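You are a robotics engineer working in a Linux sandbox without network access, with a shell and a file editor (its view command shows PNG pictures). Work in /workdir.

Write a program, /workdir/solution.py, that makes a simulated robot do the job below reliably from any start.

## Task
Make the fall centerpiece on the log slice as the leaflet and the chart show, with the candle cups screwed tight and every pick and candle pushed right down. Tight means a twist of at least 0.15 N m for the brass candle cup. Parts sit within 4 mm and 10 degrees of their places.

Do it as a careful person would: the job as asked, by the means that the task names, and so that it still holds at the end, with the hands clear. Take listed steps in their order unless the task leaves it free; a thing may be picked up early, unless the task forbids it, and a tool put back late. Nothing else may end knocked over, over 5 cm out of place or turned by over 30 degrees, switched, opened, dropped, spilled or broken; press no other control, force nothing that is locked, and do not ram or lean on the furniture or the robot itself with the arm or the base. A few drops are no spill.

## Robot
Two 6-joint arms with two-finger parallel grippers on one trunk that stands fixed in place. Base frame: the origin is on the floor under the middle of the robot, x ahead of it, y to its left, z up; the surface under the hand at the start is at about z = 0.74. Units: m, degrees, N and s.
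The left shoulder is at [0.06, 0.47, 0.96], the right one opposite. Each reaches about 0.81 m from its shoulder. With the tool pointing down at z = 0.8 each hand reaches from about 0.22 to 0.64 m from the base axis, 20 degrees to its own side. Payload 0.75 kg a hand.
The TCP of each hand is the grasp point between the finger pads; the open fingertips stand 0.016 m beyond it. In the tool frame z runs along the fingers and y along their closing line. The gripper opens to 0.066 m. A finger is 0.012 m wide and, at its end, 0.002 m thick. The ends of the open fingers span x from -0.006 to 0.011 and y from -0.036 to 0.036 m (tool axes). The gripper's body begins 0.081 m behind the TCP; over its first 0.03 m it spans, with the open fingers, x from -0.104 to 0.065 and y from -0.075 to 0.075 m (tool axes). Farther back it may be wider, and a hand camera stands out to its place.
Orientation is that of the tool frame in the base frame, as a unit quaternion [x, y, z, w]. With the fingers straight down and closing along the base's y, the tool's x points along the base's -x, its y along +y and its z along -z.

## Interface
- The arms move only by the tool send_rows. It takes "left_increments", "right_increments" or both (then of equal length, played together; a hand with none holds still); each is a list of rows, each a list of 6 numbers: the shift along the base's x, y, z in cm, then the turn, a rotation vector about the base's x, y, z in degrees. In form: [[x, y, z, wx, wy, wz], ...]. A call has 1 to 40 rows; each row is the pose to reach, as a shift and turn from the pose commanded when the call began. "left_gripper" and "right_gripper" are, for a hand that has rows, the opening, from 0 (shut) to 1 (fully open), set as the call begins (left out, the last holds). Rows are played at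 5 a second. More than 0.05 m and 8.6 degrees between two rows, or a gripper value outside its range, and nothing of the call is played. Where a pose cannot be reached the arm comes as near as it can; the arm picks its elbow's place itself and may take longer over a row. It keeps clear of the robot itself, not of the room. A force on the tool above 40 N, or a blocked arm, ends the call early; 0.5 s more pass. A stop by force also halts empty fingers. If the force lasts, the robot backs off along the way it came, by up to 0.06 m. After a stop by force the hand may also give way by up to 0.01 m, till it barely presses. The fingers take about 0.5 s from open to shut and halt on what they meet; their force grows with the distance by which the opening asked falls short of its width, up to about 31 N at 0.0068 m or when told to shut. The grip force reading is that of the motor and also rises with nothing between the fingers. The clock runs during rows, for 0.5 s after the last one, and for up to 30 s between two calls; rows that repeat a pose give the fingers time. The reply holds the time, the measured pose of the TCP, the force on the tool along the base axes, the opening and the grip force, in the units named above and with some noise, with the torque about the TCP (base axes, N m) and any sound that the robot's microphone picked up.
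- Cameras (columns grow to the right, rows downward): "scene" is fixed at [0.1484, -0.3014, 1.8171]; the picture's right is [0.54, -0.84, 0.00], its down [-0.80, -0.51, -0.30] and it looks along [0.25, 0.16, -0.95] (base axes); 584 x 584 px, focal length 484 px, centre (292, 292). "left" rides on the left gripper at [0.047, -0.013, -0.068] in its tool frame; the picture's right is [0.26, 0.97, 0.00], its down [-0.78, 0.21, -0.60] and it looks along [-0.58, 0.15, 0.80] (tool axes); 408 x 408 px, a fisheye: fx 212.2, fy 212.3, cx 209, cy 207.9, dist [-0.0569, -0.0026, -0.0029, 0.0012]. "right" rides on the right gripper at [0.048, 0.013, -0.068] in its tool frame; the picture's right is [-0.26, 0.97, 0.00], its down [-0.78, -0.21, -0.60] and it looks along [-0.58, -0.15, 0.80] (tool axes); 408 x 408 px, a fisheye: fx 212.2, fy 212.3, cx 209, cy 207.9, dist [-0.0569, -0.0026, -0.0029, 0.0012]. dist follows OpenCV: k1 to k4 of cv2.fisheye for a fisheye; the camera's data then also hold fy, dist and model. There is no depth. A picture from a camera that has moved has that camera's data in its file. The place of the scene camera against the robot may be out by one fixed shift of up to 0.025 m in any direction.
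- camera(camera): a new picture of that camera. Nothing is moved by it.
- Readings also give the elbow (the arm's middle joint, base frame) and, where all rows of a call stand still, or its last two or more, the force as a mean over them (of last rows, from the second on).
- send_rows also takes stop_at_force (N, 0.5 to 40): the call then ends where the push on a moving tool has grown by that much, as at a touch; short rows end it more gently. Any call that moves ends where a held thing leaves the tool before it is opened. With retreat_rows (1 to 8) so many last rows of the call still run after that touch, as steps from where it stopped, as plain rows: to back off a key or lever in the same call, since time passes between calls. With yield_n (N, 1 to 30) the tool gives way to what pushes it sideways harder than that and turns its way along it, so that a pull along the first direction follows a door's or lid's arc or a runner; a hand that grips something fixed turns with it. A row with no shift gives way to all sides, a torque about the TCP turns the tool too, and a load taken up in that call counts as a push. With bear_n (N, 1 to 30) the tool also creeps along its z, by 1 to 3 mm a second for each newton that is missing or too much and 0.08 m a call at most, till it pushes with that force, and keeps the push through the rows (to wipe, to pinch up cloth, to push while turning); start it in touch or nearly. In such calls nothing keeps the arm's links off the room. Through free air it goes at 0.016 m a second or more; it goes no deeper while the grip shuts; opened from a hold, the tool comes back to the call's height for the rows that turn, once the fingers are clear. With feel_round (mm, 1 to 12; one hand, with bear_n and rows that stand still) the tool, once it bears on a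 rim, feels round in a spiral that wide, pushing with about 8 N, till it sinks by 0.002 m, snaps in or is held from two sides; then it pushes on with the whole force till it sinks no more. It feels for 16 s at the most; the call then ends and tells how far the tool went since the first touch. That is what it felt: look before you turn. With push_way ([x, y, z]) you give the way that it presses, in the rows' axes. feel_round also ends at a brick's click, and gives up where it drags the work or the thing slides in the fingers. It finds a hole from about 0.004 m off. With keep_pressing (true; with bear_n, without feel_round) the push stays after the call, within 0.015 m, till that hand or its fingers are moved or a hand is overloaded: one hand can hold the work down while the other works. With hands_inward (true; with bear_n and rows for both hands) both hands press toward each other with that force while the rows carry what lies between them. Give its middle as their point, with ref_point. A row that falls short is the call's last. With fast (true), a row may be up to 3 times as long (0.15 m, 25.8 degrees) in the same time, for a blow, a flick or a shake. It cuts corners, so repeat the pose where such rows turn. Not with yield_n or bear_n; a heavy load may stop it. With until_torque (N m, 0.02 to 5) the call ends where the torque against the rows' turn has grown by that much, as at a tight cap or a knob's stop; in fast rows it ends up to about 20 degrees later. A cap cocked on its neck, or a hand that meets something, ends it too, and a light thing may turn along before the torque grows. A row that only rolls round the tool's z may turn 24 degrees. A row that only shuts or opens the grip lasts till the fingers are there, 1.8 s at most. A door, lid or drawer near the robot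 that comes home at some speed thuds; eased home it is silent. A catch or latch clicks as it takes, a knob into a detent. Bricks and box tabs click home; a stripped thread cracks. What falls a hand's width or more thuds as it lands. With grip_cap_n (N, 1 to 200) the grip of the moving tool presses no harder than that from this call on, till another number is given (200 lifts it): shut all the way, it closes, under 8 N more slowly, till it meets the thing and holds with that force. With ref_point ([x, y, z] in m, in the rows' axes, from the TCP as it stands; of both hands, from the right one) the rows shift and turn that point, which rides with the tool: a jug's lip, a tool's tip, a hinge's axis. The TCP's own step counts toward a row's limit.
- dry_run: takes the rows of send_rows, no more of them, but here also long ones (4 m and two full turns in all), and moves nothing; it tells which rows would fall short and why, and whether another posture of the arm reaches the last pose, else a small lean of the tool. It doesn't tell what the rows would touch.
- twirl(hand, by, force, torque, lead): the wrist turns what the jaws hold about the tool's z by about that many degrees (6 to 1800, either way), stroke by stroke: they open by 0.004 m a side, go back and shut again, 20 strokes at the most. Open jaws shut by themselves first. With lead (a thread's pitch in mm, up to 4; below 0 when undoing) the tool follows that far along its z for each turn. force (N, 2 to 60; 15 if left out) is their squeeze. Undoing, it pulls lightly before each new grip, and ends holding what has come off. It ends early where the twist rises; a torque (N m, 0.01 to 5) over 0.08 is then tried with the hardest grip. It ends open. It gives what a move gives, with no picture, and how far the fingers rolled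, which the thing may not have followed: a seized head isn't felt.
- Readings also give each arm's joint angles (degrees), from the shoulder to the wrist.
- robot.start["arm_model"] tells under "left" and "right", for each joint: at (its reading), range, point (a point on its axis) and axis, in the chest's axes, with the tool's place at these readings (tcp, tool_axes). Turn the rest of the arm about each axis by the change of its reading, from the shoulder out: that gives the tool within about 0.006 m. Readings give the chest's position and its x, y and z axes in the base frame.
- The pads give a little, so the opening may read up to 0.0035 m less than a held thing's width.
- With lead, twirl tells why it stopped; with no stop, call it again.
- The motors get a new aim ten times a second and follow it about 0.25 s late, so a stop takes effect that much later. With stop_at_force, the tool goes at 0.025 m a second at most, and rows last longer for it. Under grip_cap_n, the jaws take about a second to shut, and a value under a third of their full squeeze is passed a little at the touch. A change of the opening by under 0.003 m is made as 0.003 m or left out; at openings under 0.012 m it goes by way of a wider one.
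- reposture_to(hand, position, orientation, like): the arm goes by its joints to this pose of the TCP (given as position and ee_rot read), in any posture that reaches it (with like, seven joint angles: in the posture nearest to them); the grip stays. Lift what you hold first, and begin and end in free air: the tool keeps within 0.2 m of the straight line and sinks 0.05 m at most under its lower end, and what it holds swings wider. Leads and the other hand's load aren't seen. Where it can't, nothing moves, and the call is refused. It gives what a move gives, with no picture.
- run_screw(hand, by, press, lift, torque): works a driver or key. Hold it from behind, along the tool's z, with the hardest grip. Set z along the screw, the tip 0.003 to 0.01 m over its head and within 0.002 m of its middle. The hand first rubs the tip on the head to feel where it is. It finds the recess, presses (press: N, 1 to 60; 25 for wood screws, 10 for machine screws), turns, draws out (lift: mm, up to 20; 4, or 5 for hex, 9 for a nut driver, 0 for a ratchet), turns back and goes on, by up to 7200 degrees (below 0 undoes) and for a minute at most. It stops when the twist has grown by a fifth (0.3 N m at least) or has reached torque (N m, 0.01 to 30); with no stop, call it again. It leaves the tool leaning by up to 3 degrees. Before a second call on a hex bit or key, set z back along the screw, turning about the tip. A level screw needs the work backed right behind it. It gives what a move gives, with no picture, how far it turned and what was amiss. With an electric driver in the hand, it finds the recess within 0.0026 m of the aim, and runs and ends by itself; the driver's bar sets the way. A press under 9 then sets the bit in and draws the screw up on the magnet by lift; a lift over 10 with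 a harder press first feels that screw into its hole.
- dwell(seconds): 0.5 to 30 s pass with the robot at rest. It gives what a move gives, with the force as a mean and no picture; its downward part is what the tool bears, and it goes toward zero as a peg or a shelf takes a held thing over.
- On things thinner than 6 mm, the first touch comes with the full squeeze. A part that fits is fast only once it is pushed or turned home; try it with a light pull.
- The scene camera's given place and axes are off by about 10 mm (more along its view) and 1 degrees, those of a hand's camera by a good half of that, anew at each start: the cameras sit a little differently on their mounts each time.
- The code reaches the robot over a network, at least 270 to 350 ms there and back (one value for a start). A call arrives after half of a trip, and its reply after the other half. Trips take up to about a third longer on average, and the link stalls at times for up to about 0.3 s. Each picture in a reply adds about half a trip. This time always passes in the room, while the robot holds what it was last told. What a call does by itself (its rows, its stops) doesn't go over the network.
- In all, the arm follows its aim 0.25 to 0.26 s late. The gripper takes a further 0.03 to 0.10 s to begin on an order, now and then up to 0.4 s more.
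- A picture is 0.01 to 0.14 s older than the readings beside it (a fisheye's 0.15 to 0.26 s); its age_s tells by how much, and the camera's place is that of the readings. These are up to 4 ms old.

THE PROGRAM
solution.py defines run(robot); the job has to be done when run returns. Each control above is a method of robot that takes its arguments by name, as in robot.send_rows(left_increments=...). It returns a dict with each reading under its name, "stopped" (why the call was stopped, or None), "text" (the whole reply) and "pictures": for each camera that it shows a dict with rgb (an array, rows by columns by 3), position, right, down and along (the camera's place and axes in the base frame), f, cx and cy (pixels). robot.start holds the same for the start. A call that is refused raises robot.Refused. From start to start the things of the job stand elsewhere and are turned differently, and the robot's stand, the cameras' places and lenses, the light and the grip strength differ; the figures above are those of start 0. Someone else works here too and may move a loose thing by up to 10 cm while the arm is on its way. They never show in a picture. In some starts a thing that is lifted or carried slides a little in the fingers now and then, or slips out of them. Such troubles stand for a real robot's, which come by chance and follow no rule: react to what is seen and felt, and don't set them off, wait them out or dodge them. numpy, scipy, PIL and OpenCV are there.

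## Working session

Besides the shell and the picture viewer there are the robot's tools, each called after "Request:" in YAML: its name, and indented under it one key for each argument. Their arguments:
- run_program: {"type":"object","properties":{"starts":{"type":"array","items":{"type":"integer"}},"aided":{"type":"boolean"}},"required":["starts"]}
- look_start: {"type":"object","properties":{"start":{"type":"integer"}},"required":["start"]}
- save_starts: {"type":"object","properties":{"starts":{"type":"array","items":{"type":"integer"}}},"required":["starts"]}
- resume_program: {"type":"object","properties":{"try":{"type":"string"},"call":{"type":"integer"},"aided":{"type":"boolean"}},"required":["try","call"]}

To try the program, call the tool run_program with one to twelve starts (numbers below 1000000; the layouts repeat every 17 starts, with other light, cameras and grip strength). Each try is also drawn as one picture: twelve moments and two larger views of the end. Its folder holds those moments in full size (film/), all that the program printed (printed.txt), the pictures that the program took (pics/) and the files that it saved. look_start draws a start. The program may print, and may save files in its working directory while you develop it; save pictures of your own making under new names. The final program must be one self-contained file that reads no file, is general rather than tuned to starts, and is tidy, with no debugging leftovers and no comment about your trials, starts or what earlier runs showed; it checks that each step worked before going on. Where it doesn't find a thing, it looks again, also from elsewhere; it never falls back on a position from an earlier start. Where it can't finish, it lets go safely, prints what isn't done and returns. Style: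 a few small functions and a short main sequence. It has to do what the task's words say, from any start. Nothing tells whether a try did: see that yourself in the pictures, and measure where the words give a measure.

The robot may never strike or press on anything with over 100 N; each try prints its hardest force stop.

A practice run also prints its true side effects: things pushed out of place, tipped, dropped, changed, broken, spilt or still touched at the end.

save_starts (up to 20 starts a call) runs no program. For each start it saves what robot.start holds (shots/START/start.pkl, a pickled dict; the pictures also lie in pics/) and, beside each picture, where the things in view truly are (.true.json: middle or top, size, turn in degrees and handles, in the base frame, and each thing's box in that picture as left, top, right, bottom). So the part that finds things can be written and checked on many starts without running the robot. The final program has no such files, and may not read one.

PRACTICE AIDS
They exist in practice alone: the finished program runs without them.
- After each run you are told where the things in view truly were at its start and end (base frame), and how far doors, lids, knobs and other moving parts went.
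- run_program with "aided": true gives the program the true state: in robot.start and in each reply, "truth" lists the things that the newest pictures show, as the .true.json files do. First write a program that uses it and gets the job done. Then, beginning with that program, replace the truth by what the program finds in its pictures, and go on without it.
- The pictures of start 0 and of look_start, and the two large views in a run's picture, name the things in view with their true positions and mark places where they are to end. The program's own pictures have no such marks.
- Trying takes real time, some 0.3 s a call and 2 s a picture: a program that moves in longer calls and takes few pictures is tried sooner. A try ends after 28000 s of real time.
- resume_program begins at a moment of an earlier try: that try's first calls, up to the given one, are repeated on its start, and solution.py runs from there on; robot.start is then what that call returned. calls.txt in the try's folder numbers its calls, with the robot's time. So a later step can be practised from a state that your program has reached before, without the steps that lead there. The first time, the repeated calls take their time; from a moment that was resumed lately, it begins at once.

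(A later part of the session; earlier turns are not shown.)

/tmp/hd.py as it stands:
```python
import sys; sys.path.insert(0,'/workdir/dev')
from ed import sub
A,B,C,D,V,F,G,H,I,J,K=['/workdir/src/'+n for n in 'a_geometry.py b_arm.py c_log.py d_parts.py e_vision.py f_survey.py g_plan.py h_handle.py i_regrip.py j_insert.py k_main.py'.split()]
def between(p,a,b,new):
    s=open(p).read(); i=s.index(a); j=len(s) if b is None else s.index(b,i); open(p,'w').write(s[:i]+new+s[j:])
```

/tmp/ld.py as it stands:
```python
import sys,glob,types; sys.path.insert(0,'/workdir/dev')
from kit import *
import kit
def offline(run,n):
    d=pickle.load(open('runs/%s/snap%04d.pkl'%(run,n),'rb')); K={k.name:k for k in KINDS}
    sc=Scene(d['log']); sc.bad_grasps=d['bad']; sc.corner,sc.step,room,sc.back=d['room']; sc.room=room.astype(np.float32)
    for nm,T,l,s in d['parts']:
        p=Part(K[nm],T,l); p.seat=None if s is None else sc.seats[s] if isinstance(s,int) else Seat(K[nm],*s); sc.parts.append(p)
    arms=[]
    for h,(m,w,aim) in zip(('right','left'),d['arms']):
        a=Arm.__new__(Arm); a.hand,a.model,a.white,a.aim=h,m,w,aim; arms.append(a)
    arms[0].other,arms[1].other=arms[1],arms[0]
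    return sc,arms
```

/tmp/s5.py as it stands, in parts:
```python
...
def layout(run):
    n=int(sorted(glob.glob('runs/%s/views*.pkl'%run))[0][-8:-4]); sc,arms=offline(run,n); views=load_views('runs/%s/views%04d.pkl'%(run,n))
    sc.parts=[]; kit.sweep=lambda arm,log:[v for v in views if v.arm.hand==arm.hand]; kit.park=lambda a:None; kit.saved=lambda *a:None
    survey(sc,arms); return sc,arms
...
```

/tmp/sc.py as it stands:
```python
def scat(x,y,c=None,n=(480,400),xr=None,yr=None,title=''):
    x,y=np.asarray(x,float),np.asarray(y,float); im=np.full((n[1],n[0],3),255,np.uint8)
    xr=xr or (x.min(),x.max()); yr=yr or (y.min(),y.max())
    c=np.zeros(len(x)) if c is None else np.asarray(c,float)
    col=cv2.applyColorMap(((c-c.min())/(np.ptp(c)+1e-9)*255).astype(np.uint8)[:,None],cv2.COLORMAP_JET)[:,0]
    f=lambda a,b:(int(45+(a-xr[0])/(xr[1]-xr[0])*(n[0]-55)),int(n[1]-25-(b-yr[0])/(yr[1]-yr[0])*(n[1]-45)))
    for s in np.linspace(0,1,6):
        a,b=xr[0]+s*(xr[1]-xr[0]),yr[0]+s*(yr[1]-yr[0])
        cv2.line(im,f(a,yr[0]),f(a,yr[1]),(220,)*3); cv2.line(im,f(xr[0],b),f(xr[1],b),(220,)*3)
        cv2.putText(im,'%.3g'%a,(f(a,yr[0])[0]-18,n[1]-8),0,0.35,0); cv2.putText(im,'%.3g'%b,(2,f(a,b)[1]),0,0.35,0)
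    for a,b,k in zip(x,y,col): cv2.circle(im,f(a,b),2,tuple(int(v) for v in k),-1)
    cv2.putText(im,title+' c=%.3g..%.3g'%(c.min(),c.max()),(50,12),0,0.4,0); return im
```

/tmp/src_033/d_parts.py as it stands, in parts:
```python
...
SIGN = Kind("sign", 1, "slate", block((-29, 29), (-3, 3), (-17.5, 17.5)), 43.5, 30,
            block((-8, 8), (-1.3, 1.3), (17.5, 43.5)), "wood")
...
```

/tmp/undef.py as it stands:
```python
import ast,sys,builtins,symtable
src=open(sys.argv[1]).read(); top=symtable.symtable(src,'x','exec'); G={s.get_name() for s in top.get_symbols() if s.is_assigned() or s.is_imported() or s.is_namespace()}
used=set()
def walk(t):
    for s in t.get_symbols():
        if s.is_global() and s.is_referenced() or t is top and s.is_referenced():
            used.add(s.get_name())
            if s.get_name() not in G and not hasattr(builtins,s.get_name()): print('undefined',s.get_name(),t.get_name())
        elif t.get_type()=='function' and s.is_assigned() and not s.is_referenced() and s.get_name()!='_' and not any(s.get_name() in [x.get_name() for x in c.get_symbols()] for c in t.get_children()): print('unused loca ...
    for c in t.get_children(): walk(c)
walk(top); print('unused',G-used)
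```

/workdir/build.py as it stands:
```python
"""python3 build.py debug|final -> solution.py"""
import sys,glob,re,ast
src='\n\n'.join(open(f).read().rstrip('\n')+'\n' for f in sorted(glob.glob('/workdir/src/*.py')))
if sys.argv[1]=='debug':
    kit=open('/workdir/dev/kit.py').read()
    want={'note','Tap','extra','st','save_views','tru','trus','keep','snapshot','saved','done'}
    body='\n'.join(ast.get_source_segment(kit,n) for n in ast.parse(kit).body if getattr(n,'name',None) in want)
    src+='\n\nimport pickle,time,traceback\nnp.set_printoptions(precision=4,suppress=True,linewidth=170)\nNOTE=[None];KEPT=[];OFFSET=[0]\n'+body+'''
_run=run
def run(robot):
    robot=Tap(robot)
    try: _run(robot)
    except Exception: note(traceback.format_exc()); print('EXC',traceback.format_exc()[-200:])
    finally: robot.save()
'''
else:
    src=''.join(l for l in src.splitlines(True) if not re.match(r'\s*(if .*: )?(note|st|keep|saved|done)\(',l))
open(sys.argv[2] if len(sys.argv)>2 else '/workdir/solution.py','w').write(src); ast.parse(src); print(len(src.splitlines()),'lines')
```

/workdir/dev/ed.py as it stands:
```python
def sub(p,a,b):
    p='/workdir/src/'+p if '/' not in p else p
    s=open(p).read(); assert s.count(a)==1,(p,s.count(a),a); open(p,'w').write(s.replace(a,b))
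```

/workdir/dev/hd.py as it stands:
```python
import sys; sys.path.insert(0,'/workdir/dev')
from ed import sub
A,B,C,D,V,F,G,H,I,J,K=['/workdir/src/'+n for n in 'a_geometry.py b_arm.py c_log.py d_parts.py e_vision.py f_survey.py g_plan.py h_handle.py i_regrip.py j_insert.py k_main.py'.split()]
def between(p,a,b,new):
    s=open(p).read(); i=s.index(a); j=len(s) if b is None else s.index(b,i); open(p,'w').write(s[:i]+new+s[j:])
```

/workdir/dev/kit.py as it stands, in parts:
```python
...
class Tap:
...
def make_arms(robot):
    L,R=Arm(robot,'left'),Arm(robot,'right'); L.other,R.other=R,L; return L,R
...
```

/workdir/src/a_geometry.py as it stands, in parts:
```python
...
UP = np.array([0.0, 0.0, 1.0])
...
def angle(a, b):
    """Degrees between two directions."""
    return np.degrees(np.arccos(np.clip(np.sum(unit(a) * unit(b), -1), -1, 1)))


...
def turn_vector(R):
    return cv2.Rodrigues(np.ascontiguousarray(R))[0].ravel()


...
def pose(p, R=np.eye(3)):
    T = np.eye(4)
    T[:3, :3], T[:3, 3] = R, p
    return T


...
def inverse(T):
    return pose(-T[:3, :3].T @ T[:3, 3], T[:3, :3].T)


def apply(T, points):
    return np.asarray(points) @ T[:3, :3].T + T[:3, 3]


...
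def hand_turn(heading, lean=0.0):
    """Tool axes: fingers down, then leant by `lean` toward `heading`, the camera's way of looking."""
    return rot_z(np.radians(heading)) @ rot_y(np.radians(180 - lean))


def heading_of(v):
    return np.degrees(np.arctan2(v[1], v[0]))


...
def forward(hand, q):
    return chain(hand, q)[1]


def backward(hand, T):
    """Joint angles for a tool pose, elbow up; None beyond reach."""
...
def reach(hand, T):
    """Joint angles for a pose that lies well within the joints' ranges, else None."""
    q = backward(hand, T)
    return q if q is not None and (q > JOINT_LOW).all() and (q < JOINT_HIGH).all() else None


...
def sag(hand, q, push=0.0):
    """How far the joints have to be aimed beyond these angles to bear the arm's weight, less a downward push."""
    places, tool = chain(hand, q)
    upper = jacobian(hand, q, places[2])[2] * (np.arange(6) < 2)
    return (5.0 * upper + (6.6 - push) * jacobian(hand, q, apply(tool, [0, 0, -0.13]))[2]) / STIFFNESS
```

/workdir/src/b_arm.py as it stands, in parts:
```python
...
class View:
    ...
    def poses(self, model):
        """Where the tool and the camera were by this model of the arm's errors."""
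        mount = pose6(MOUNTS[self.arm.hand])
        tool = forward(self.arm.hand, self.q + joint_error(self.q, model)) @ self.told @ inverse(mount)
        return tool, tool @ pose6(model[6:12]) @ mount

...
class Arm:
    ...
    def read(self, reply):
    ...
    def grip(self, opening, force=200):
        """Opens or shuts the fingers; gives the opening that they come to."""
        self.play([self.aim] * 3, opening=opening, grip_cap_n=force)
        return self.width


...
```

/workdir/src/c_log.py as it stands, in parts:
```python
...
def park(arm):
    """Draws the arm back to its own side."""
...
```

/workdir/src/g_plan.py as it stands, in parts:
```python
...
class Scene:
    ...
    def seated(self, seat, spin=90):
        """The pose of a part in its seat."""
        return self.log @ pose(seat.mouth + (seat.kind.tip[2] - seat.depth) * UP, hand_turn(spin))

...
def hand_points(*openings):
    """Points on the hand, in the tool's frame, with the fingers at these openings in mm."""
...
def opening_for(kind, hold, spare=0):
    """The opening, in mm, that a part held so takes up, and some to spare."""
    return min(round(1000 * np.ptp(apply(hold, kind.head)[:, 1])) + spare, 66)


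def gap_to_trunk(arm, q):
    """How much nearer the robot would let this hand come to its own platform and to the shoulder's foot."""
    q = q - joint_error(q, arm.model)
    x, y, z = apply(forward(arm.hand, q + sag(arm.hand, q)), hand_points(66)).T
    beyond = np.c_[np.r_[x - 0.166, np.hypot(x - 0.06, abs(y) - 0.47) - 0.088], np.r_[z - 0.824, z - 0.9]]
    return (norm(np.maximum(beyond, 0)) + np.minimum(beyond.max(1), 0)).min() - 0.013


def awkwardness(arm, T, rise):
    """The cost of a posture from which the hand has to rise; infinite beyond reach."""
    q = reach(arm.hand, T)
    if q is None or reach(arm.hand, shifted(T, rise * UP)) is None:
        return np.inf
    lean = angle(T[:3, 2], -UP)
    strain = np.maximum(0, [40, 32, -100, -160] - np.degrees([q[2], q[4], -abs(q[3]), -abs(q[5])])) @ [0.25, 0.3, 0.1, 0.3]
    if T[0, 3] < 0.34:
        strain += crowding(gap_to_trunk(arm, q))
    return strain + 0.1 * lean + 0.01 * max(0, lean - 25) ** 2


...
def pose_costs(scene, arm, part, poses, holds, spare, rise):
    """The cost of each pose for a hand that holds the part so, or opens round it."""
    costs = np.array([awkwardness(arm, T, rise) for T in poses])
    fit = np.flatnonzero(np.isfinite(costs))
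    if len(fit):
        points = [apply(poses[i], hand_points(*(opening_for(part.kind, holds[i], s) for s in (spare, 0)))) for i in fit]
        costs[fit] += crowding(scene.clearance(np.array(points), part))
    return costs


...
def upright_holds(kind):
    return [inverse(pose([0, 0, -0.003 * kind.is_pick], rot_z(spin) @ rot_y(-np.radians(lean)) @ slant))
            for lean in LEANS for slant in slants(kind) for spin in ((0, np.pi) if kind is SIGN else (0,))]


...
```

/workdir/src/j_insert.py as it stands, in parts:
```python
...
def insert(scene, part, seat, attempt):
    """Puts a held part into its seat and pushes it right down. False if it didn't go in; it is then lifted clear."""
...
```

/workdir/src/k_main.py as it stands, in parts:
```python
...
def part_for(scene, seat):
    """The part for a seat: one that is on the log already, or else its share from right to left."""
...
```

```bash
cd /workdir && cat > /tmp/t104.py <<'E'
__name__='x'
exec(open('/tmp/s5.py').read())
sc,arms=layout('033_start104')
seat=[s for s in sc.seats if s.kind is SIGN][0]
part=part_for(sc,seat)
print('log',sc.log[:3,3],heading_of(sc.log[:3,0]),'seat',sc.seated(seat)[:3,3],'part',part.centre, heading_of(part.T[:3,0]))
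for arm in arms:
  for hold in upright_holds(SIGN):
    T=sc.seated(seat,90)@inverse(hold)
    q=reach(arm.hand,T)
    if q is None: continue
    print(arm.hand,'lean %.0f'%angle(T[:3,2],-UP),T[:3,2].round(2),'x',T[:3,0].round(2),np.degrees(q).round(0),'gap %.0f'%(1000*gap_to_trunk(arm,q)),'aw %.0f'%awkwardness(arm,T,0.04),'cost %.0f'%pose_costs(sc,arm,part,[T],[hold],8,0.04)[0])
E
python3 /tmp/t104.py
```

```text
log [ 0.3412 -0.1144  0.772 ] 6.59763217324133 seat [ 0.222  -0.1282  0.7955] part [0.4726 0.1709 0.7908] -88.76148648349573
right lean 35 [ 0.07 -0.57 -0.82] x [ 0.09 -0.81  0.57] [ 72.  42.  87. -14.  84. -19.] gap -16 aw 102 cost 102
right lean 35 [-0.07  0.57 -0.82] x [-0.09  0.81  0.57] [ 52.  18. 135.  89.  24.  53.] gap -10 aw 75 cost 75
right lean 25 [ 0.05 -0.42 -0.91] x [ 0.1  -0.9   0.42] [ 70.  35.  95. -11.  73. -21.] gap -14 aw 89 cost 89
right lean 25 [-0.05  0.42 -0.91] x [-0.1   0.9   0.42] [ 56.  17. 130.  51.  21.  93.] gap -8 aw 62 cost 62
right lean 15 [ 0.03 -0.26 -0.97] x [ 0.11 -0.96  0.26] [ 68.  30. 102.  -8.  61. -24.] gap -11 aw 71 cost 71
right lean 15 [-0.03  0.26 -0.97] x [-0.11  0.96  0.26] [ 60.  19. 124.  20.  27. 126.] gap -7 aw 57 cost 57
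right lean 7 [ 0.01 -0.12 -0.99] x [ 0.11 -0.99  0.12] [ 66.  26. 108.  -4.  52. -27.] gap -10 aw 67 cost 67
right lean 7 [-0.01  0.12 -0.99] x [-0.11  0.99  0.12] [ 63.  21. 118.   7.  35. 141.] gap -8 aw 60 cost 60
right lean 0 [-0.  0. -1.] x [ 0.11 -0.99 -0.  ] [ 65.  23. 114.   0.  43. -32.] gap -9 aw 64 cost 64
right lean 0 [-0.  0. -1.] x [-0.11  0.99  0.  ] [ 65.  23. 114.   0.  43. 148.] gap -9 aw 64 cost 64
right lean 7 [-0.01  0.12 -0.99] x [ 0.11 -0.99 -0.12] [ 63.  21. 118.   7.  35. -39.] gap -8 aw 60 cost 60
right lean 7 [ 0.01 -0.12 -0.99] x [-0.11  0.99 -0.12] [ 66.  26. 108.  -4.  52. 153.] gap -10 aw 67 cost 67
right lean 14 [-0.03  0.24 -0.97] x [ 0.11 -0.96 -0.24] [ 60.  19. 123.  18.  28. -51.] gap -7 aw 56 cost 56
right lean 14 [ 0.03 -0.24 -0.97] x [-0.11  0.96 -0.24] [ 68.  29. 103.  -8.  60. 156.] gap -10 aw 71 cost 71
right lean 21 [-0.04  0.36 -0.93] x [ 0.11 -0.93 -0.36] [ 58.  18. 127.  36.  22. -71.] gap -8 aw 63 cost 63
right lean 21 [ 0.04 -0.36 -0.93] x [-0.11  0.93 -0.36] [ 70.  33.  98. -10.  68. 158.] gap -12 aw 77 cost 77
right lean 27 [-0.05  0.45 -0.89] x [ 0.1  -0.89 -0.45] [ 56.  17. 131.  59.  20. -95.] gap -8 aw 62 cost 62
right lean 27 [ 0.05 -0.45 -0.89] x [-0.1   0.89 -0.45] [ 71.  37.  93. -12.  75. 160.] gap -15 aw 95 cost 95
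right lean 32 [-0.06  0.53 -0.85] x [ 0.1  -0.84 -0.53] [  54.   18.  133.   79.   22. -116.] gap -9 aw 70 cost 70
right lean 32 [ 0.06 -0.53 -0.85] x [-0.1   0.84 -0.53] [ 71.  40.  89. -13.  81. 160.] gap -16 aw 101 cost 101
right lean 37 [-0.07  0.6  -0.8 ] x [ 0.09 -0.79 -0.6 ] [  52.   19.  135.   95.   25. -134.] gap -10 aw 73 cost 73
right lean 37 [ 0.07 -0.6  -0.8 ] x [-0.09  0.79 -0.6 ] [ 72.  43.  85. -14.  87. 161.] gap -16 aw 103 cost 103
right lean 42 [-0.08  0.66 -0.74] x [ 0.09 -0.74 -0.67] [  50.   20.  137.  106.   31. -147.] gap -9 aw 71 cost 71
right lean 42 [ 0.08 -0.66 -0.74] x [-0.09  0.74 -0.67] [ 73.  46.  81. -16.  92. 161.] gap -18 aw 114 cost 114
right lean 50 [-0.09  0.76 -0.64] x [ 0.07 -0.64 -0.77] [  47.   24.  140.  116.   41. -160.] gap -8 aw 72 cost 72
right lean 50 [ 0.09 -0.76 -0.64] x [-0.07  0.64 -0.77] [ 74.  51.  75. -18. 101. 161.] gap -22 aw 137 cost 137
right lean 60 [ 0.1  -0.86 -0.5 ] x [-0.06  0.5  -0.87] [ 75.  58.  66. -21. 112. 161.] gap -23 aw 151 cost 153
left lean 35 [ 0.07 -0.57 -0.82] x [ 0.09 -0.81  0.57] [ -73.   46.   78.  -16.   23. -157.] gap -14 aw 93 cost 93
left lean 25 [ 0.05 -0.42 -0.91] x [ 0.1  -0.9   0.42] [ -74.   50.   67.   -7.   39. -166.] gap -13 aw 87 cost 87
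left lean 7 [ 0.01 -0.12 -0.99] x [-0.11  0.99 -0.12] [-74.  66.  31.  -1.  76.   9.] gap -8 aw inf cost inf
left lean 14 [ 0.03 -0.24 -0.97] x [-0.11  0.96 -0.24] [-74.  57.  49.  -3.  60.  10.] gap -11 aw 74 cost 74
left lean 21 [ 0.04 -0.36 -0.93] x [-0.11  0.93 -0.36] [-74.  52.  61.  -5.  47.  12.] gap -13 aw 84 cost 84
left lean 27 [ 0.05 -0.45 -0.89] x [-0.1   0.89 -0.45] [-73.  49.  69.  -8.  36.  15.] gap -13 aw 86 cost 86
left lean 32 [ 0.06 -0.53 -0.85] x [-0.1   0.84 -0.53] [-73.  47.  75. -12.  27.  19.] gap -14 aw 90 cost 90
left lean 37 [ 0.07 -0.6  -0.8 ] x [-0.09  0.79 -0.6 ] [-73.  46.  80. -19.  19.  27.] gap -15 aw 102 cost 102
```

```bash
cd /workdir && grep -n "plan\|TROUBLE\|OUT OF" runs/033_start104/notes.txt | head -40; ls runs | tail -5; ls runs/034*; ls /tmp/*.py | tr '\n' ' '
```

```text
6:plan candle cup right  [43.2  inf 55.2 55.2 55.2]
7:OUT OF REACH right hand out of reach, approached as far as the arm can: row 4 (row 4: the arm would meet the robot's body; short by 0.012 m and 0.0 degrees)
8:TROUBLE the arm was stopped on its way
12:plan candle cup right  [43.1  inf 55.1 55.1 55.1]
13:OUT OF REACH right hand out of reach, approached as far as the arm can: row 4 (row 4: the arm would meet the robot's body; short by 0.009 m and 0.0 degrees)
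14:TROUBLE the arm was stopped on its way
18:plan candle cup right  [43.5  inf 55.5 55.5 55.5]
19:OUT OF REACH right hand out of reach, approached as far as the arm can: row 4 (row 4: the arm would meet the robot's body; short by 0.013 m and 0.0 degrees)
20:TROUBLE the arm was stopped on its way
24:plan candle cup right  [45.8  inf 57.8 57.8 57.8]
25:OUT OF REACH right hand out of reach, approached as far as the arm can: row 4 (row 4: the arm would meet the robot's body; short by 0.012 m and 0.0 degrees)
26:TROUBLE the arm was stopped on its way
30:plan candle cup right  [43.8  inf 55.8 55.8 55.8]
31:OUT OF REACH right hand out of reach, approached as far as the arm can: row 4 (row 4: the arm would meet the robot's body; short by 0.01 m and 0.0 degrees)
32:TROUBLE the arm was stopped on its way
36:plan candle cup right  [43.6  inf 55.6 55.6 55.6]
37:OUT OF REACH right hand out of reach, approached as far as the arm can: row 4 (row 4: the arm would meet the robot's body; short by 0.01 m and 0.0 degrees)
38:TROUBLE the arm was stopped on its way
42:plan candle cup right  [43.3  inf 55.3 55.3 55.3]
43:OUT OF REACH right hand out of reach, approached as far as the arm can: row 3 (row 3: the arm would meet the robot's body; short by 0.003 m and 0.0 degrees)
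44:TROUBLE the arm was stopped on its way
033_start109
033_start110
033_start112
033_start113
034_start104
calls.txt
dry.pkl
film
film.png
notes.txt
pics
printed.txt
solution.py
/tmp/a.py /tmp/aims.py /tmp/b.py /tmp/c.py /tmp/cl.py /tmp/cup1.py /tmp/cup2.py /tmp/d.py /tmp/d1.py /tmp/d2.py /tmp/dr.py /tmp/e.py /tmp/e1.py /tmp/e2.py /tmp/e3.py /tmp/f.py /tmp/final.py /tmp/g.py /tmp/g1.py /tmp/g2.py /tmp/g3.py /tmp/g4.py /tmp/h.py /tmp/hd.py /tmp/k.py /tmp/ld.py /tmp/picn.py /tmp/pk.py /tmp/pv.py /tmp/pv2.py /tmp/s1.py /tmp/s2.py /tmp/s3.py /tmp/s4.py /tmp/s5.py /tmp/s6.py /tmp/sc.py /tmp/sol_full.py /tmp/sol_regrip.py /tmp/solution_033.py /tmp/t1.py /tmp/t10.py /tmp/t104.py /tmp/t11.py /tmp/t12.py /tmp/t13.py /tmp/t14.py /tmp/t15.py /tmp/t16.py /tmp/t2.py /tmp/t3.py /tmp/t4.py /tmp/t5.py /tmp/t6.py /tmp/t7.py /tmp/t8.py /tmp/t9.py /tmp/tab.py /tmp/undef.py /tmp/w1.py 
```

```bash
cd /workdir && cat solution.py | head -70; cat dev/kit.py
```

```text
"""Makes the fall centerpiece on the log slice."""
from functools import lru_cache

import cv2
import numpy as np
from scipy import ndimage
from scipy.optimize import least_squares
from scipy.spatial.distance import cdist
from scipy.spatial.transform import Rotation

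TABLE_Z = 0.74
RACK_Z = 0.768
LOG_Z = 0.772
LOG_RADIUS = 0.15
UP = np.array([0.0, 0.0, 1.0])
STATION = np.array([0.33, 0.0, 1.04])  # where the hands meet


class Trouble(Exception):
    """A step did not work."""


# ---------------------------------------------------------------- geometry

def unit(v):
    v = np.asarray(v, float)
    return v / (np.linalg.norm(v, axis=-1, keepdims=True) + 1e-12)


def norm(v):
    return np.linalg.norm(v, axis=-1)


def angle(a, b):
    """Degrees between two directions."""
    return np.degrees(np.arccos(np.clip(np.sum(unit(a) * unit(b), -1), -1, 1)))


def turn(vector):
    return cv2.Rodrigues(np.array(vector, float))[0]


def turn_vector(R):
    return cv2.Rodrigues(np.ascontiguousarray(R))[0].ravel()


def rot_y(a):
    c, s = np.cos(a), np.sin(a)
    return np.array([[c, 0, s], [0, 1, 0], [-s, 0, c]])


def rot_z(a):
    c, s = np.cos(a), np.sin(a)
    return np.array([[c, -s, 0], [s, c, 0], [0, 0, 1]])


def pose(p, R=np.eye(3)):
    T = np.eye(4)
    T[:3, :3], T[:3, 3] = R, p
    return T


def pose6(v):
    return pose(v[:3], turn(v[3:6]))


def inverse(T):
    return pose(-T[:3, :3].T @ T[:3, 3], T[:3, :3].T)


"""development glue: loads the source parts, records every call"""
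import glob,pickle,time,numpy as np
np.set_printoptions(precision=4,suppress=True,linewidth=170)
NOTE=[None]
def note(*a):
    if NOTE[0] is None: print(*a)
    else: print(*a,file=NOTE[0],flush=True)
for _f in sorted(glob.glob('/workdir/src/*.py')): exec(compile(open(_f).read(),_f,'exec'))
class Tap:
    def __init__(s,robot):
        s._r=robot; s.start=robot.start; s.Refused=robot.Refused; s.n=0; s.log=[]; s.truth=robot.start.get('truth'); NOTE[0]=open('notes.txt','w')
    def __getattr__(s,name):
        def f(**k):
            r=getattr(s._r,name)(**k); s.n+=name!='dry_run' or 1
            if r.get('stopped'): note('   [%d stopped: %s]'%(s.n,r['stopped']))
            s.log.append((name,k,{a:b for a,b in r.items() if a!='pictures'}))
            if r.get('truth'): s.truth=r['truth']
            return r
        return f
    def save(s): pickle.dump((s.start,s.log),open('log.pkl','wb'))
def make_arms(robot):
    L,R=Arm(robot,'left'),Arm(robot,'right'); L.other,R.other=R,L; return L,R
def extra(r):
    return ' | '.join(l for l in r['text'].split('\n') if not l.startswith(('left_','right_','chest','time_s','left joints','right joints')))
def resume(robot,path):
    robot=Tap(robot); L,R=make_arms(robot); s=pickle.load(open(path,'rb')); L.model,R.model=s[:2]
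    return robot,L,R,s[2]
def snap(arm,name):
    v=arm.look(); cv2.imwrite(name+'.png',v.rgb[...,::-1]); return v
def st(arm,tag='',pt=(0,0,0)):
    note(tag,'p',(apply(arm.tool,pt)*1e3).round(1),'tilt %.1f'%angle(arm.tool[:3,2],-UP),'F',arm.force,'Tq',arm.reply[arm.hand+'_ft_torque'],'w',arm.width,arm.reply[arm.hand+'_grip_force'],extra(arm.reply))
def save_views(views,path):
    pickle.dump([dict(hand=v.arm.hand,white=v.arm.white,hands=v.hands,q=v.q,rgb=v.rgb,focal=v.focal,centre=v.centre,dist=v.dist,tool=v.tool,T=v.T,told=v.told) for v in views],open(path,'wb'))
def load_views(path):
    import types
    out=[]; arms={}
    for d in pickle.load(open(path,'rb')):
        v=View.__new__(View); v.__dict__.update(d); out.append(v)
        v.arm=arms.setdefault(d['hand'],types.SimpleNamespace(hand=d['hand'],white=d.get('white')))
        if 'hands' not in d: v.hands=[(v.tool,0.066)]
    for a in arms.values():
        if a.white is None: a.white=table_grey([v for v in out if v.arm is a])
    return out
def ortho(v,x0,x1,y0,y1,z,res=0.001):
    xs=np.arange(x1,x0,-res); ys=np.arange(y1,y0,-res)
    P=np.zeros((len(xs),len(ys),3)); P[...,0]=xs[:,None]; P[...,1]=ys[None]; P[...,2]=z
    px=v.project(P).astype(np.float32)
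    return cv2.remap(v.rgb,px[...,0],px[...,1],cv2.INTER_CUBIC)[...,::-1].copy()
def crop(v,p,half=0.04,n=300,up=UP):
    d=unit(p-v.T[:3,3]); a=np.cross(d,up)
    if norm(a)<0.2: a=np.cross(d,[1,0,0])
    a=unit(a); b=np.cross(d,a); s=np.linspace(-half,half,n)
    P=p+s[None,:,None]*a+s[:,None,None]*b
    px=v.project(P).astype(np.float32)
    return cv2.remap(v.rgb,px[...,0],px[...,1],cv2.INTER_CUBIC)[...,::-1].copy()
def sheet(ims,cols,path='/tmp/m.png'):
    ims=list(ims)+[np.zeros_like(ims[0])]*(-len(ims)%cols)
    cv2.imwrite(path,np.vstack([np.hstack(ims[i:i+cols]) for i in range(0,len(ims),cols)]))
KK=np.array([73,285,244,40,70,8.])
def cmdq(arm,q,n=3,**o):
    A,B=forward(arm.hand,arm.aim),forward(arm.hand,q); row=np.r_[100*(B[:3,3]-A[:3,3]),np.degrees(turn_vector(B[:3,:3]@A[:3,:3].T))]
    r=arm.rows([row/2]+[row]*n,**o); arm.aim=q; return r
def tru(robot,name,near):
    c=[t for t in robot.truth if name in t['name']]
    if not c: return None
    t=min(c,key=lambda t:norm(np.array(t['centre'])-near))
    return t if norm(np.array(t['centre'])-near)<0.05 else None
def trus(robot,name,near):
    t=tru(robot,name,near); return None if t is None else (t['centre'],t['tilt'],t['foot_top_z'])
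SURVEYS=sorted(glob.glob('/workdir/runs/024_start*'))+['/workdir/runs/023_start%d'%i for i in (0,1,2,7)]
def run_truth(run):
    import os
    if os.path.exists(run+'/truth.pkl'): return pickle.load(open(run+'/truth.pkl','rb'))
    start,lg=pickle.load(open(run+'/log.pkl','rb')); out=[]
    for r in [start]+[c[2] for c in lg]:
        for t in r.get('truth') or []:
            if not any(u['name']==t['name'] and norm(np.subtract(u['centre'],t['centre']))<0.01 for u in out): out.append(t)
    pickle.dump(out,open(run+'/truth.pkl','wb')); return out
KEPT=[]
def keep(patches,kind,hold):
    KEPT.append(1); pickle.dump(([p.__dict__ for p in patches],kind.name,hold),open('patch%02d.pkl'%len(KEPT),'wb'))
def load_patches(path):
    ps,n,hold=pickle.load(open(path,'rb')); out=[]
    for d in ps: p=Patch.__new__(Patch); p.__dict__.update(d); out.append(p)
    return out,{k.name:k for k in KINDS}[n],hold
def patch_image(p,shapes=(),n=200):
    t=p.tones.reshape(p.count,p.count,4); c=np.dstack([1-t[...,0]-t[...,1],t[...,1],t[...,0]])*3*t[...,2:3]*130
    c=c*(0.6+0.4*p.clear.reshape(p.count,p.count,1)); im=cv2.resize(c.clip(0,255).astype(np.uint8),(n,n),interpolation=cv2.INTER_CUBIC)
    for P in shapes:
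        uv=((p.flat(P)+p.half)/p.step+0.5)*n/p.count-0.5; cv2.polylines(im,[(cv2.convexHull(np.float32(uv))*16).astype(np.int32)],True,(255,0,255),1,cv2.LINE_AA,4)
    return im
def resume_scene(robot,run):
    robot,L,R,log=resume(robot,run+'/state.pkl'); vs=load_views(run+'/views.pkl')
    for a in (L,R): a.white=[v for v in vs if v.arm.hand==a.hand][0].arm.white
    return robot,L,R,old_scene(run)
def old_scene(run):
    K={k.name:k for k in KINDS}; ps,r=pickle.load(open(run+'/parts.pkl','rb'))
    sc=Scene(pickle.load(open(run+'/state.pkl','rb'))[2]); sc.update([Part(K[n],T,l) for n,T,l in ps],r); return sc
RELIEF=[None]
def snapshot(scene,arms):
    n=arms[0].robot.n+OFFSET[0]
    seat=lambda s: None if s is None else scene.seats.index(s) if s in scene.seats else (s.mouth,s.depth)
    pickle.dump(dict(arms=[(a.model,a.white,a.aim) for a in arms],log=scene.log,bad=scene.bad_grasps,room=(scene.corner,scene.step,scene.room.astype(np.float16),scene.back),
        parts=[(p.kind.name,p.T,p.likeness,seat(p.seat)) for p in scene.parts]),open('snap%04d.pkl'%n,'wb'))
    note('SNAP',n,'t=%.0f cpu=%.0f'%(arms[0].reply['time_s'],time.process_time()))
OFFSET=[0]
def restore(robot,path):
    d=pickle.load(open(path,'rb')); OFFSET[0]=int(path[-8:-4]); L,R=make_arms(robot); K={k.name:k for k in KINDS}
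    for a,(m,w,aim) in zip((R,L),d['arms']): a.model,a.white,a.aim=m,w,aim
    sc=Scene(d['log']); sc.bad_grasps=d['bad']; sc.corner,sc.step,room,sc.back=d['room']; sc.room=room.astype(np.float32)
    for n,T,l,s in d['parts']:
        p=Part(K[n],T,l); p.seat=None if s is None else sc.seats[s] if isinstance(s,int) else Seat(K[n],*s); sc.parts.append(p)
    return sc,(R,L)
def saved(scene,arms,views):
    save_views(views,'views%04d.pkl'%(arms[0].robot.n+OFFSET[0]))
    note('survey',' '.join('%s%s:%d(%d,%d,%d)t%d'%(p.kind.name[:3],'*'*bool(p.seat),100*p.likeness,*(1000*p.centre),p.tilt) for p in scene.parts)); snapshot(scene,arms)
def done(scene,arms,part):
    r=arms[0].robot
    note('  DONE',part.kind.name,(1000*part.centre).round(),trus(r,part.kind.name.split()[-1],part.centre) if r.truth else ''); snapshot(scene,arms)
```

```bash
cd /workdir && tail -40 runs/034_start104/solution.py; cat /tmp/dr.py | head -50; head -c 600 runs/034_start104/printed.txt
```

```text
import sys; sys.path.insert(0,'/workdir/dev')
from kit import *
import re
def run(robot):
    robot=Tap(robot); L,R=make_arms(robot); park(L); park(R)
    rng=np.random.default_rng(0); out=[]; t0=time.time()
    while len(out)<1300 and time.time()-t0<1200:
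        p=np.r_[rng.uniform(0.15,0.27),rng.uniform(-0.65,-0.1),0.74]
        Rm=hand_turn(rng.uniform(0,360),rng.uniform(0,60))@rot_z(rng.uniform(-np.pi,np.pi))
        if Rm[0,2]>0.3: continue
        Ts=[pose(p+UP*z,Rm) for z in np.arange(0.2,-0.001,-0.01)]
        qs=[backward('right',T) for T in Ts]
        if any(q is None for q in qs): continue
        qs=np.array(qs)
        if np.abs(np.diff(qs,axis=0)).max()>0.25 or np.abs(qs[:,3]).max()>2.5 or np.abs(qs[:,5]).max()>2.95 or qs[:,4].max()>2.3: continue
        path=[forward('right',q) for q in np.linspace(R.aim,qs[0],15)[1:-1]]+Ts
        s=forward('right',R.aim)
        rows=[np.r_[100*(T[:3,3]-s[:3,3]),np.degrees(turn_vector(T[:3,:3]@s[:3,:3].T))].tolist() for T in path]
        try: r=robot._r.dry_run(right_increments=rows)
        except robot.Refused as e: note('ref',e); continue
        out.append((Ts[-1],qs,r['text']))
        if len(out)%50==0: pickle.dump(out,open('dry.pkl','wb'))
    pickle.dump(out,open('dry.pkl','wb')); print(len(out),time.time()-t0)
import sys; sys.path.insert(0,'/workdir/dev')
from kit import *
run,hand=sys.argv[1],sys.argv[2]
start,lg=pickle.load(open('runs/%s/log.pkl'%run,'rb'))
arm=Arm.__new__(Arm); arm.hand=hand; arm.read(start); aim=forward(hand,arm.at_rest); out=[]
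for i,(name,k,r) in enumerate(lg,1):
    if name!='send_rows': continue
    arm.read(r); rows=k.get(hand+'_increments')
    if rows:
        w=np.array(rows[-1]); aim=pose(aim[:3,3]+w[:3]/100,turn(np.radians(w[3:]))@aim[:3,:3])
    if r['stopped'] or rows and 'out of reach' in r['text']: aim=forward(hand,arm.at_rest); print(i,'own' if rows else 'other',(r['stopped'] or 'OOR')[28:50],end=';')
    T=forward(hand,arm.at_rest)
    if rows and len(rows)>2 and np.allclose(rows[-1],rows[-3]) and T[2,3]>0.93: out.append((i,len(rows),*(1000*(aim-T)[:3,3]),*np.degrees(turn_vector(aim[:3,:3]@T[:3,:3].T))))
out=np.array(out); exec(open('/tmp/sc.py').read())
cv2.imwrite("/tmp/dr_%s.png"%hand,np.hstack([scat(out[:,0],out[:,2+j],out[:,1],n=(250,250),title=hand+" "+"xyzXYZ"[j]) for j in range(6)]))
1300 382.03552055358887
```

```bash
cd /workdir && cat > solution.py <<'E'
import sys; sys.path.insert(0,'/workdir/dev')
from kit import *
import re
def run(robot):
    robot=Tap(robot); L,R=make_arms(robot); park(L); park(R)
    for op in (0.066,0.033,0.006):
      R.grip(op); line='op %.3f:'%R.width
      for x in (0.19,0.20,0.21,0.22,0.23,0.24):
        p=np.r_[x,-0.128,0.74]
        Rm=hand_turn(90)
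        Ts=[pose(p+UP*z,Rm) for z in np.arange(0.12,-0.001,-0.005)]
        qs=np.array([backward('right',T) for T in Ts])
        path=[forward('right',q) for q in np.linspace(R.aim,qs[0],15)[1:-1]]+Ts
        s=forward('right',R.aim)
        rows=[np.r_[100*(T[:3,3]-s[:3,3]),np.degrees(turn_vector(T[:3,:3]@s[:3,:3].T))].tolist() for T in path]
        r=robot._r.dry_run(right_increments=rows)
        m=re.search(r'rows? (\d+)',r['text'])
        line+=' x%.2f:%s'%(x,'%.3f'%path[int(m.group(1))-1][2,3] if m and 'body' in r['text'] else 'ok')
      print(line)
    print(r['text'][:300])
E
```

```text
(no output)
```

Request:
run_program:
  starts: [104]

```text
start 104: the program ran to its end; ended at 18 s after 23 calls; force stops 0; side effects: none; picture: runs/035_start104/film.png
truly, at the start (base frame, m): drilled log slice middle [0.342, -0.114, 0.76], turned -84.0 degrees; green hydrangea pick middle [0.4, -0.348, 0.783], turned -90.0 degrees; orange pumpkin pick middle [0.4, -0.42, 0.782], turned -43.0 degrees; red rose pick middle [0.4, -0.569, 0.753], turned 159.0 degrees; pine cone pick middle [0.327, -0.346, 0.787], turned 51.0 degrees; orange pumpkin pick middle [0.25, -0.521, 0.757], turned -108.0 degrees; white rose pick middle [0.33, -0.421, 0.777], turned 145.0 degrees; white rose pick middle [0.33, 0.098, 0.777], turned -168.0 degrees; orange pumpkin pick middle [0.418, 0.319, 0.774], turned -148.0 degrees; pine cone pick middle [0.4, 0.097, 0.787], turned -74.0 degrees; red rose pick middle [0.23, 0.249, 0.753], turned 91.0 degrees; orange pumpkin pick middle [0.328, 0.17, 0.782], turned 20.0 degrees; green hydrangea pick middle [0.4, 0.17, 0.783], turned 67.0 degrees; little chalk sign middle [0.471, 0.17, 0.782], turned -90.0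 degrees; yellow taper candle middle [0.472, -0.42, 0.807], turned -90.0 degrees; yellow taper candle middle [0.472, 0.098, 0.807], turned -90.0 degrees
truly, at the end (base frame, m): drilled log slice middle [0.342, -0.114, 0.76], turned -84.0 degrees; green hydrangea pick middle [0.4, -0.348, 0.783], turned -90.0 degrees; orange pumpkin pick middle [0.4, -0.42, 0.782], turned -43.0 degrees; red rose pick middle [0.4, -0.569, 0.753], turned 159.0 degrees; pine cone pick middle [0.327, -0.346, 0.787], turned 51.0 degrees; orange pumpkin pick middle [0.25, -0.521, 0.757], turned -108.0 degrees; white rose pick middle [0.33, -0.421, 0.777], turned 145.0 degrees; white rose pick middle [0.33, 0.098, 0.777], turned -168.0 degrees; orange pumpkin pick middle [0.418, 0.319, 0.774], turned -148.0 degrees; pine cone pick middle [0.4, 0.097, 0.787], turned -74.0 degrees; red rose pick middle [0.23, 0.249, 0.753], turned 91.0 degrees; orange pumpkin pick middle [0.328, 0.17, 0.782], turned 20.0 degrees; green hydrangea pick middle [0.4, 0.17, 0.783], turned 67.0 degrees; little chalk sign middle [0.471, 0.17, 0.782], turned -90.0 degrees; yellow taper candle middle [0.472, -0.42, 0.807], turned -90.0 degrees; yellow taper candle middle [0.472, 0.098, 0.807], turned -90.0 degrees
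op 0.066: x0.19:0.845 x0.20:0.845 x0.21:0.845 x0.22:0.825 x0.23:0.805 x0.24:0.760
op 0.033: x0.19:0.845 x0.20:0.835 x0.21:0.810 x0.22:0.780 x0.23:0.760 x0.24:0.760
op 0.006: x0.19:0.825 x0.20:0.805 x0.21:0.760 x0.22:0.760 x0.23:0.760 x0.24:0.760
right hand would fall short: row 34, 35, 36, 37, 38 (row 34: the arm would meet the robot's body; short by 0.004 m and 0.0 degrees; no clear posture reaches the last pose from here; it does with the tool turned by [-11.0, 11.0, 0.0] degrees about the base axes)
```

```bash
cd /workdir && python3 - <<'E'
exec(open('/workdir/dev/hd.py').read())
sub(G,'def gap_to_trunk(arm, q):','def gap_to_trunk(arm, q, opening):')
sub(G,'q + sag(arm.hand, q)), hand_points(66)).T','q + sag(arm.hand, q)), hand_points(opening)).T')
sub(G,'def awkwardness(arm, T, rise):','def awkwardness(arm, T, rise, opening=66):')
sub(G,'gap_to_trunk(arm, q))','gap_to_trunk(arm, q, opening))')
sub(G,'''    costs = np.array([awkwardness(arm, T, rise) for T in poses])
    fit = np.flatnonzero(np.isfinite(costs))
    if len(fit):
        points = [apply(poses[i], hand_points(*(opening_for(part.kind, holds[i], s) for s in (spare, 0)))) for i in fit]
''','''    openings = [(opening_for(part.kind, hold, spare), opening_for(part.kind, hold)) for hold in holds]
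    costs = np.array([awkwardness(arm, T, rise, wide) for T, (wide, _) in zip(poses, openings)])
    fit = np.flatnonzero(np.isfinite(costs))
    if len(fit):
        points = [apply(poses[i], hand_points(*openings[i])) for i in fit]
''')
E
(python3 /tmp/s5.py 033_start104 033_start107 & python3 /tmp/s5.py 033_start106 033_start103; wait)
```

```text
106: n19 signL g7 L21 p99/2, pkinL g53 L7 p99/7 s66, roseR g7 L7 p99/0 s-29, roseL g2 L0 p99/2, ngeaLh g1 L14 p1, ngeaR g1 L12 p2 s-9, ndleLh g3 L32 p3, cpu 64
104: n19 cupR g7 L21 p2, pkinR g3 L7 p99/0 s-14, roseR g6 L35 p3, roseL g9 L21 p99/0 s-29, cpu 99
103: n19 signL g6 L25 p2, pkinL g5 L32 p4, roseR g33 L0 p99/0 s14, roseL g11 L42 p4, ngeaLh g0 L7 p0, ngeaR g4 L33 p10 s8, coneR g5 L7 p99/0 s14, ndleL g7 L42 p7, cpu 64
107: n19 roseL g39 L25 p99/0 s-29, cpu 72
```

```bash
cd /workdir && python3 build.py debug && python3 /tmp/undef.py solution.py | grep -v "unused local" | head; rm -rf /tmp/src_036; cp -r src /tmp/src_036; df -h /workdir | tail -1; du -sh runs
```

```text
1750 lines
unused set()
/dev/vda        252G  7.7G   74G  10% /
6.2G	runs
```

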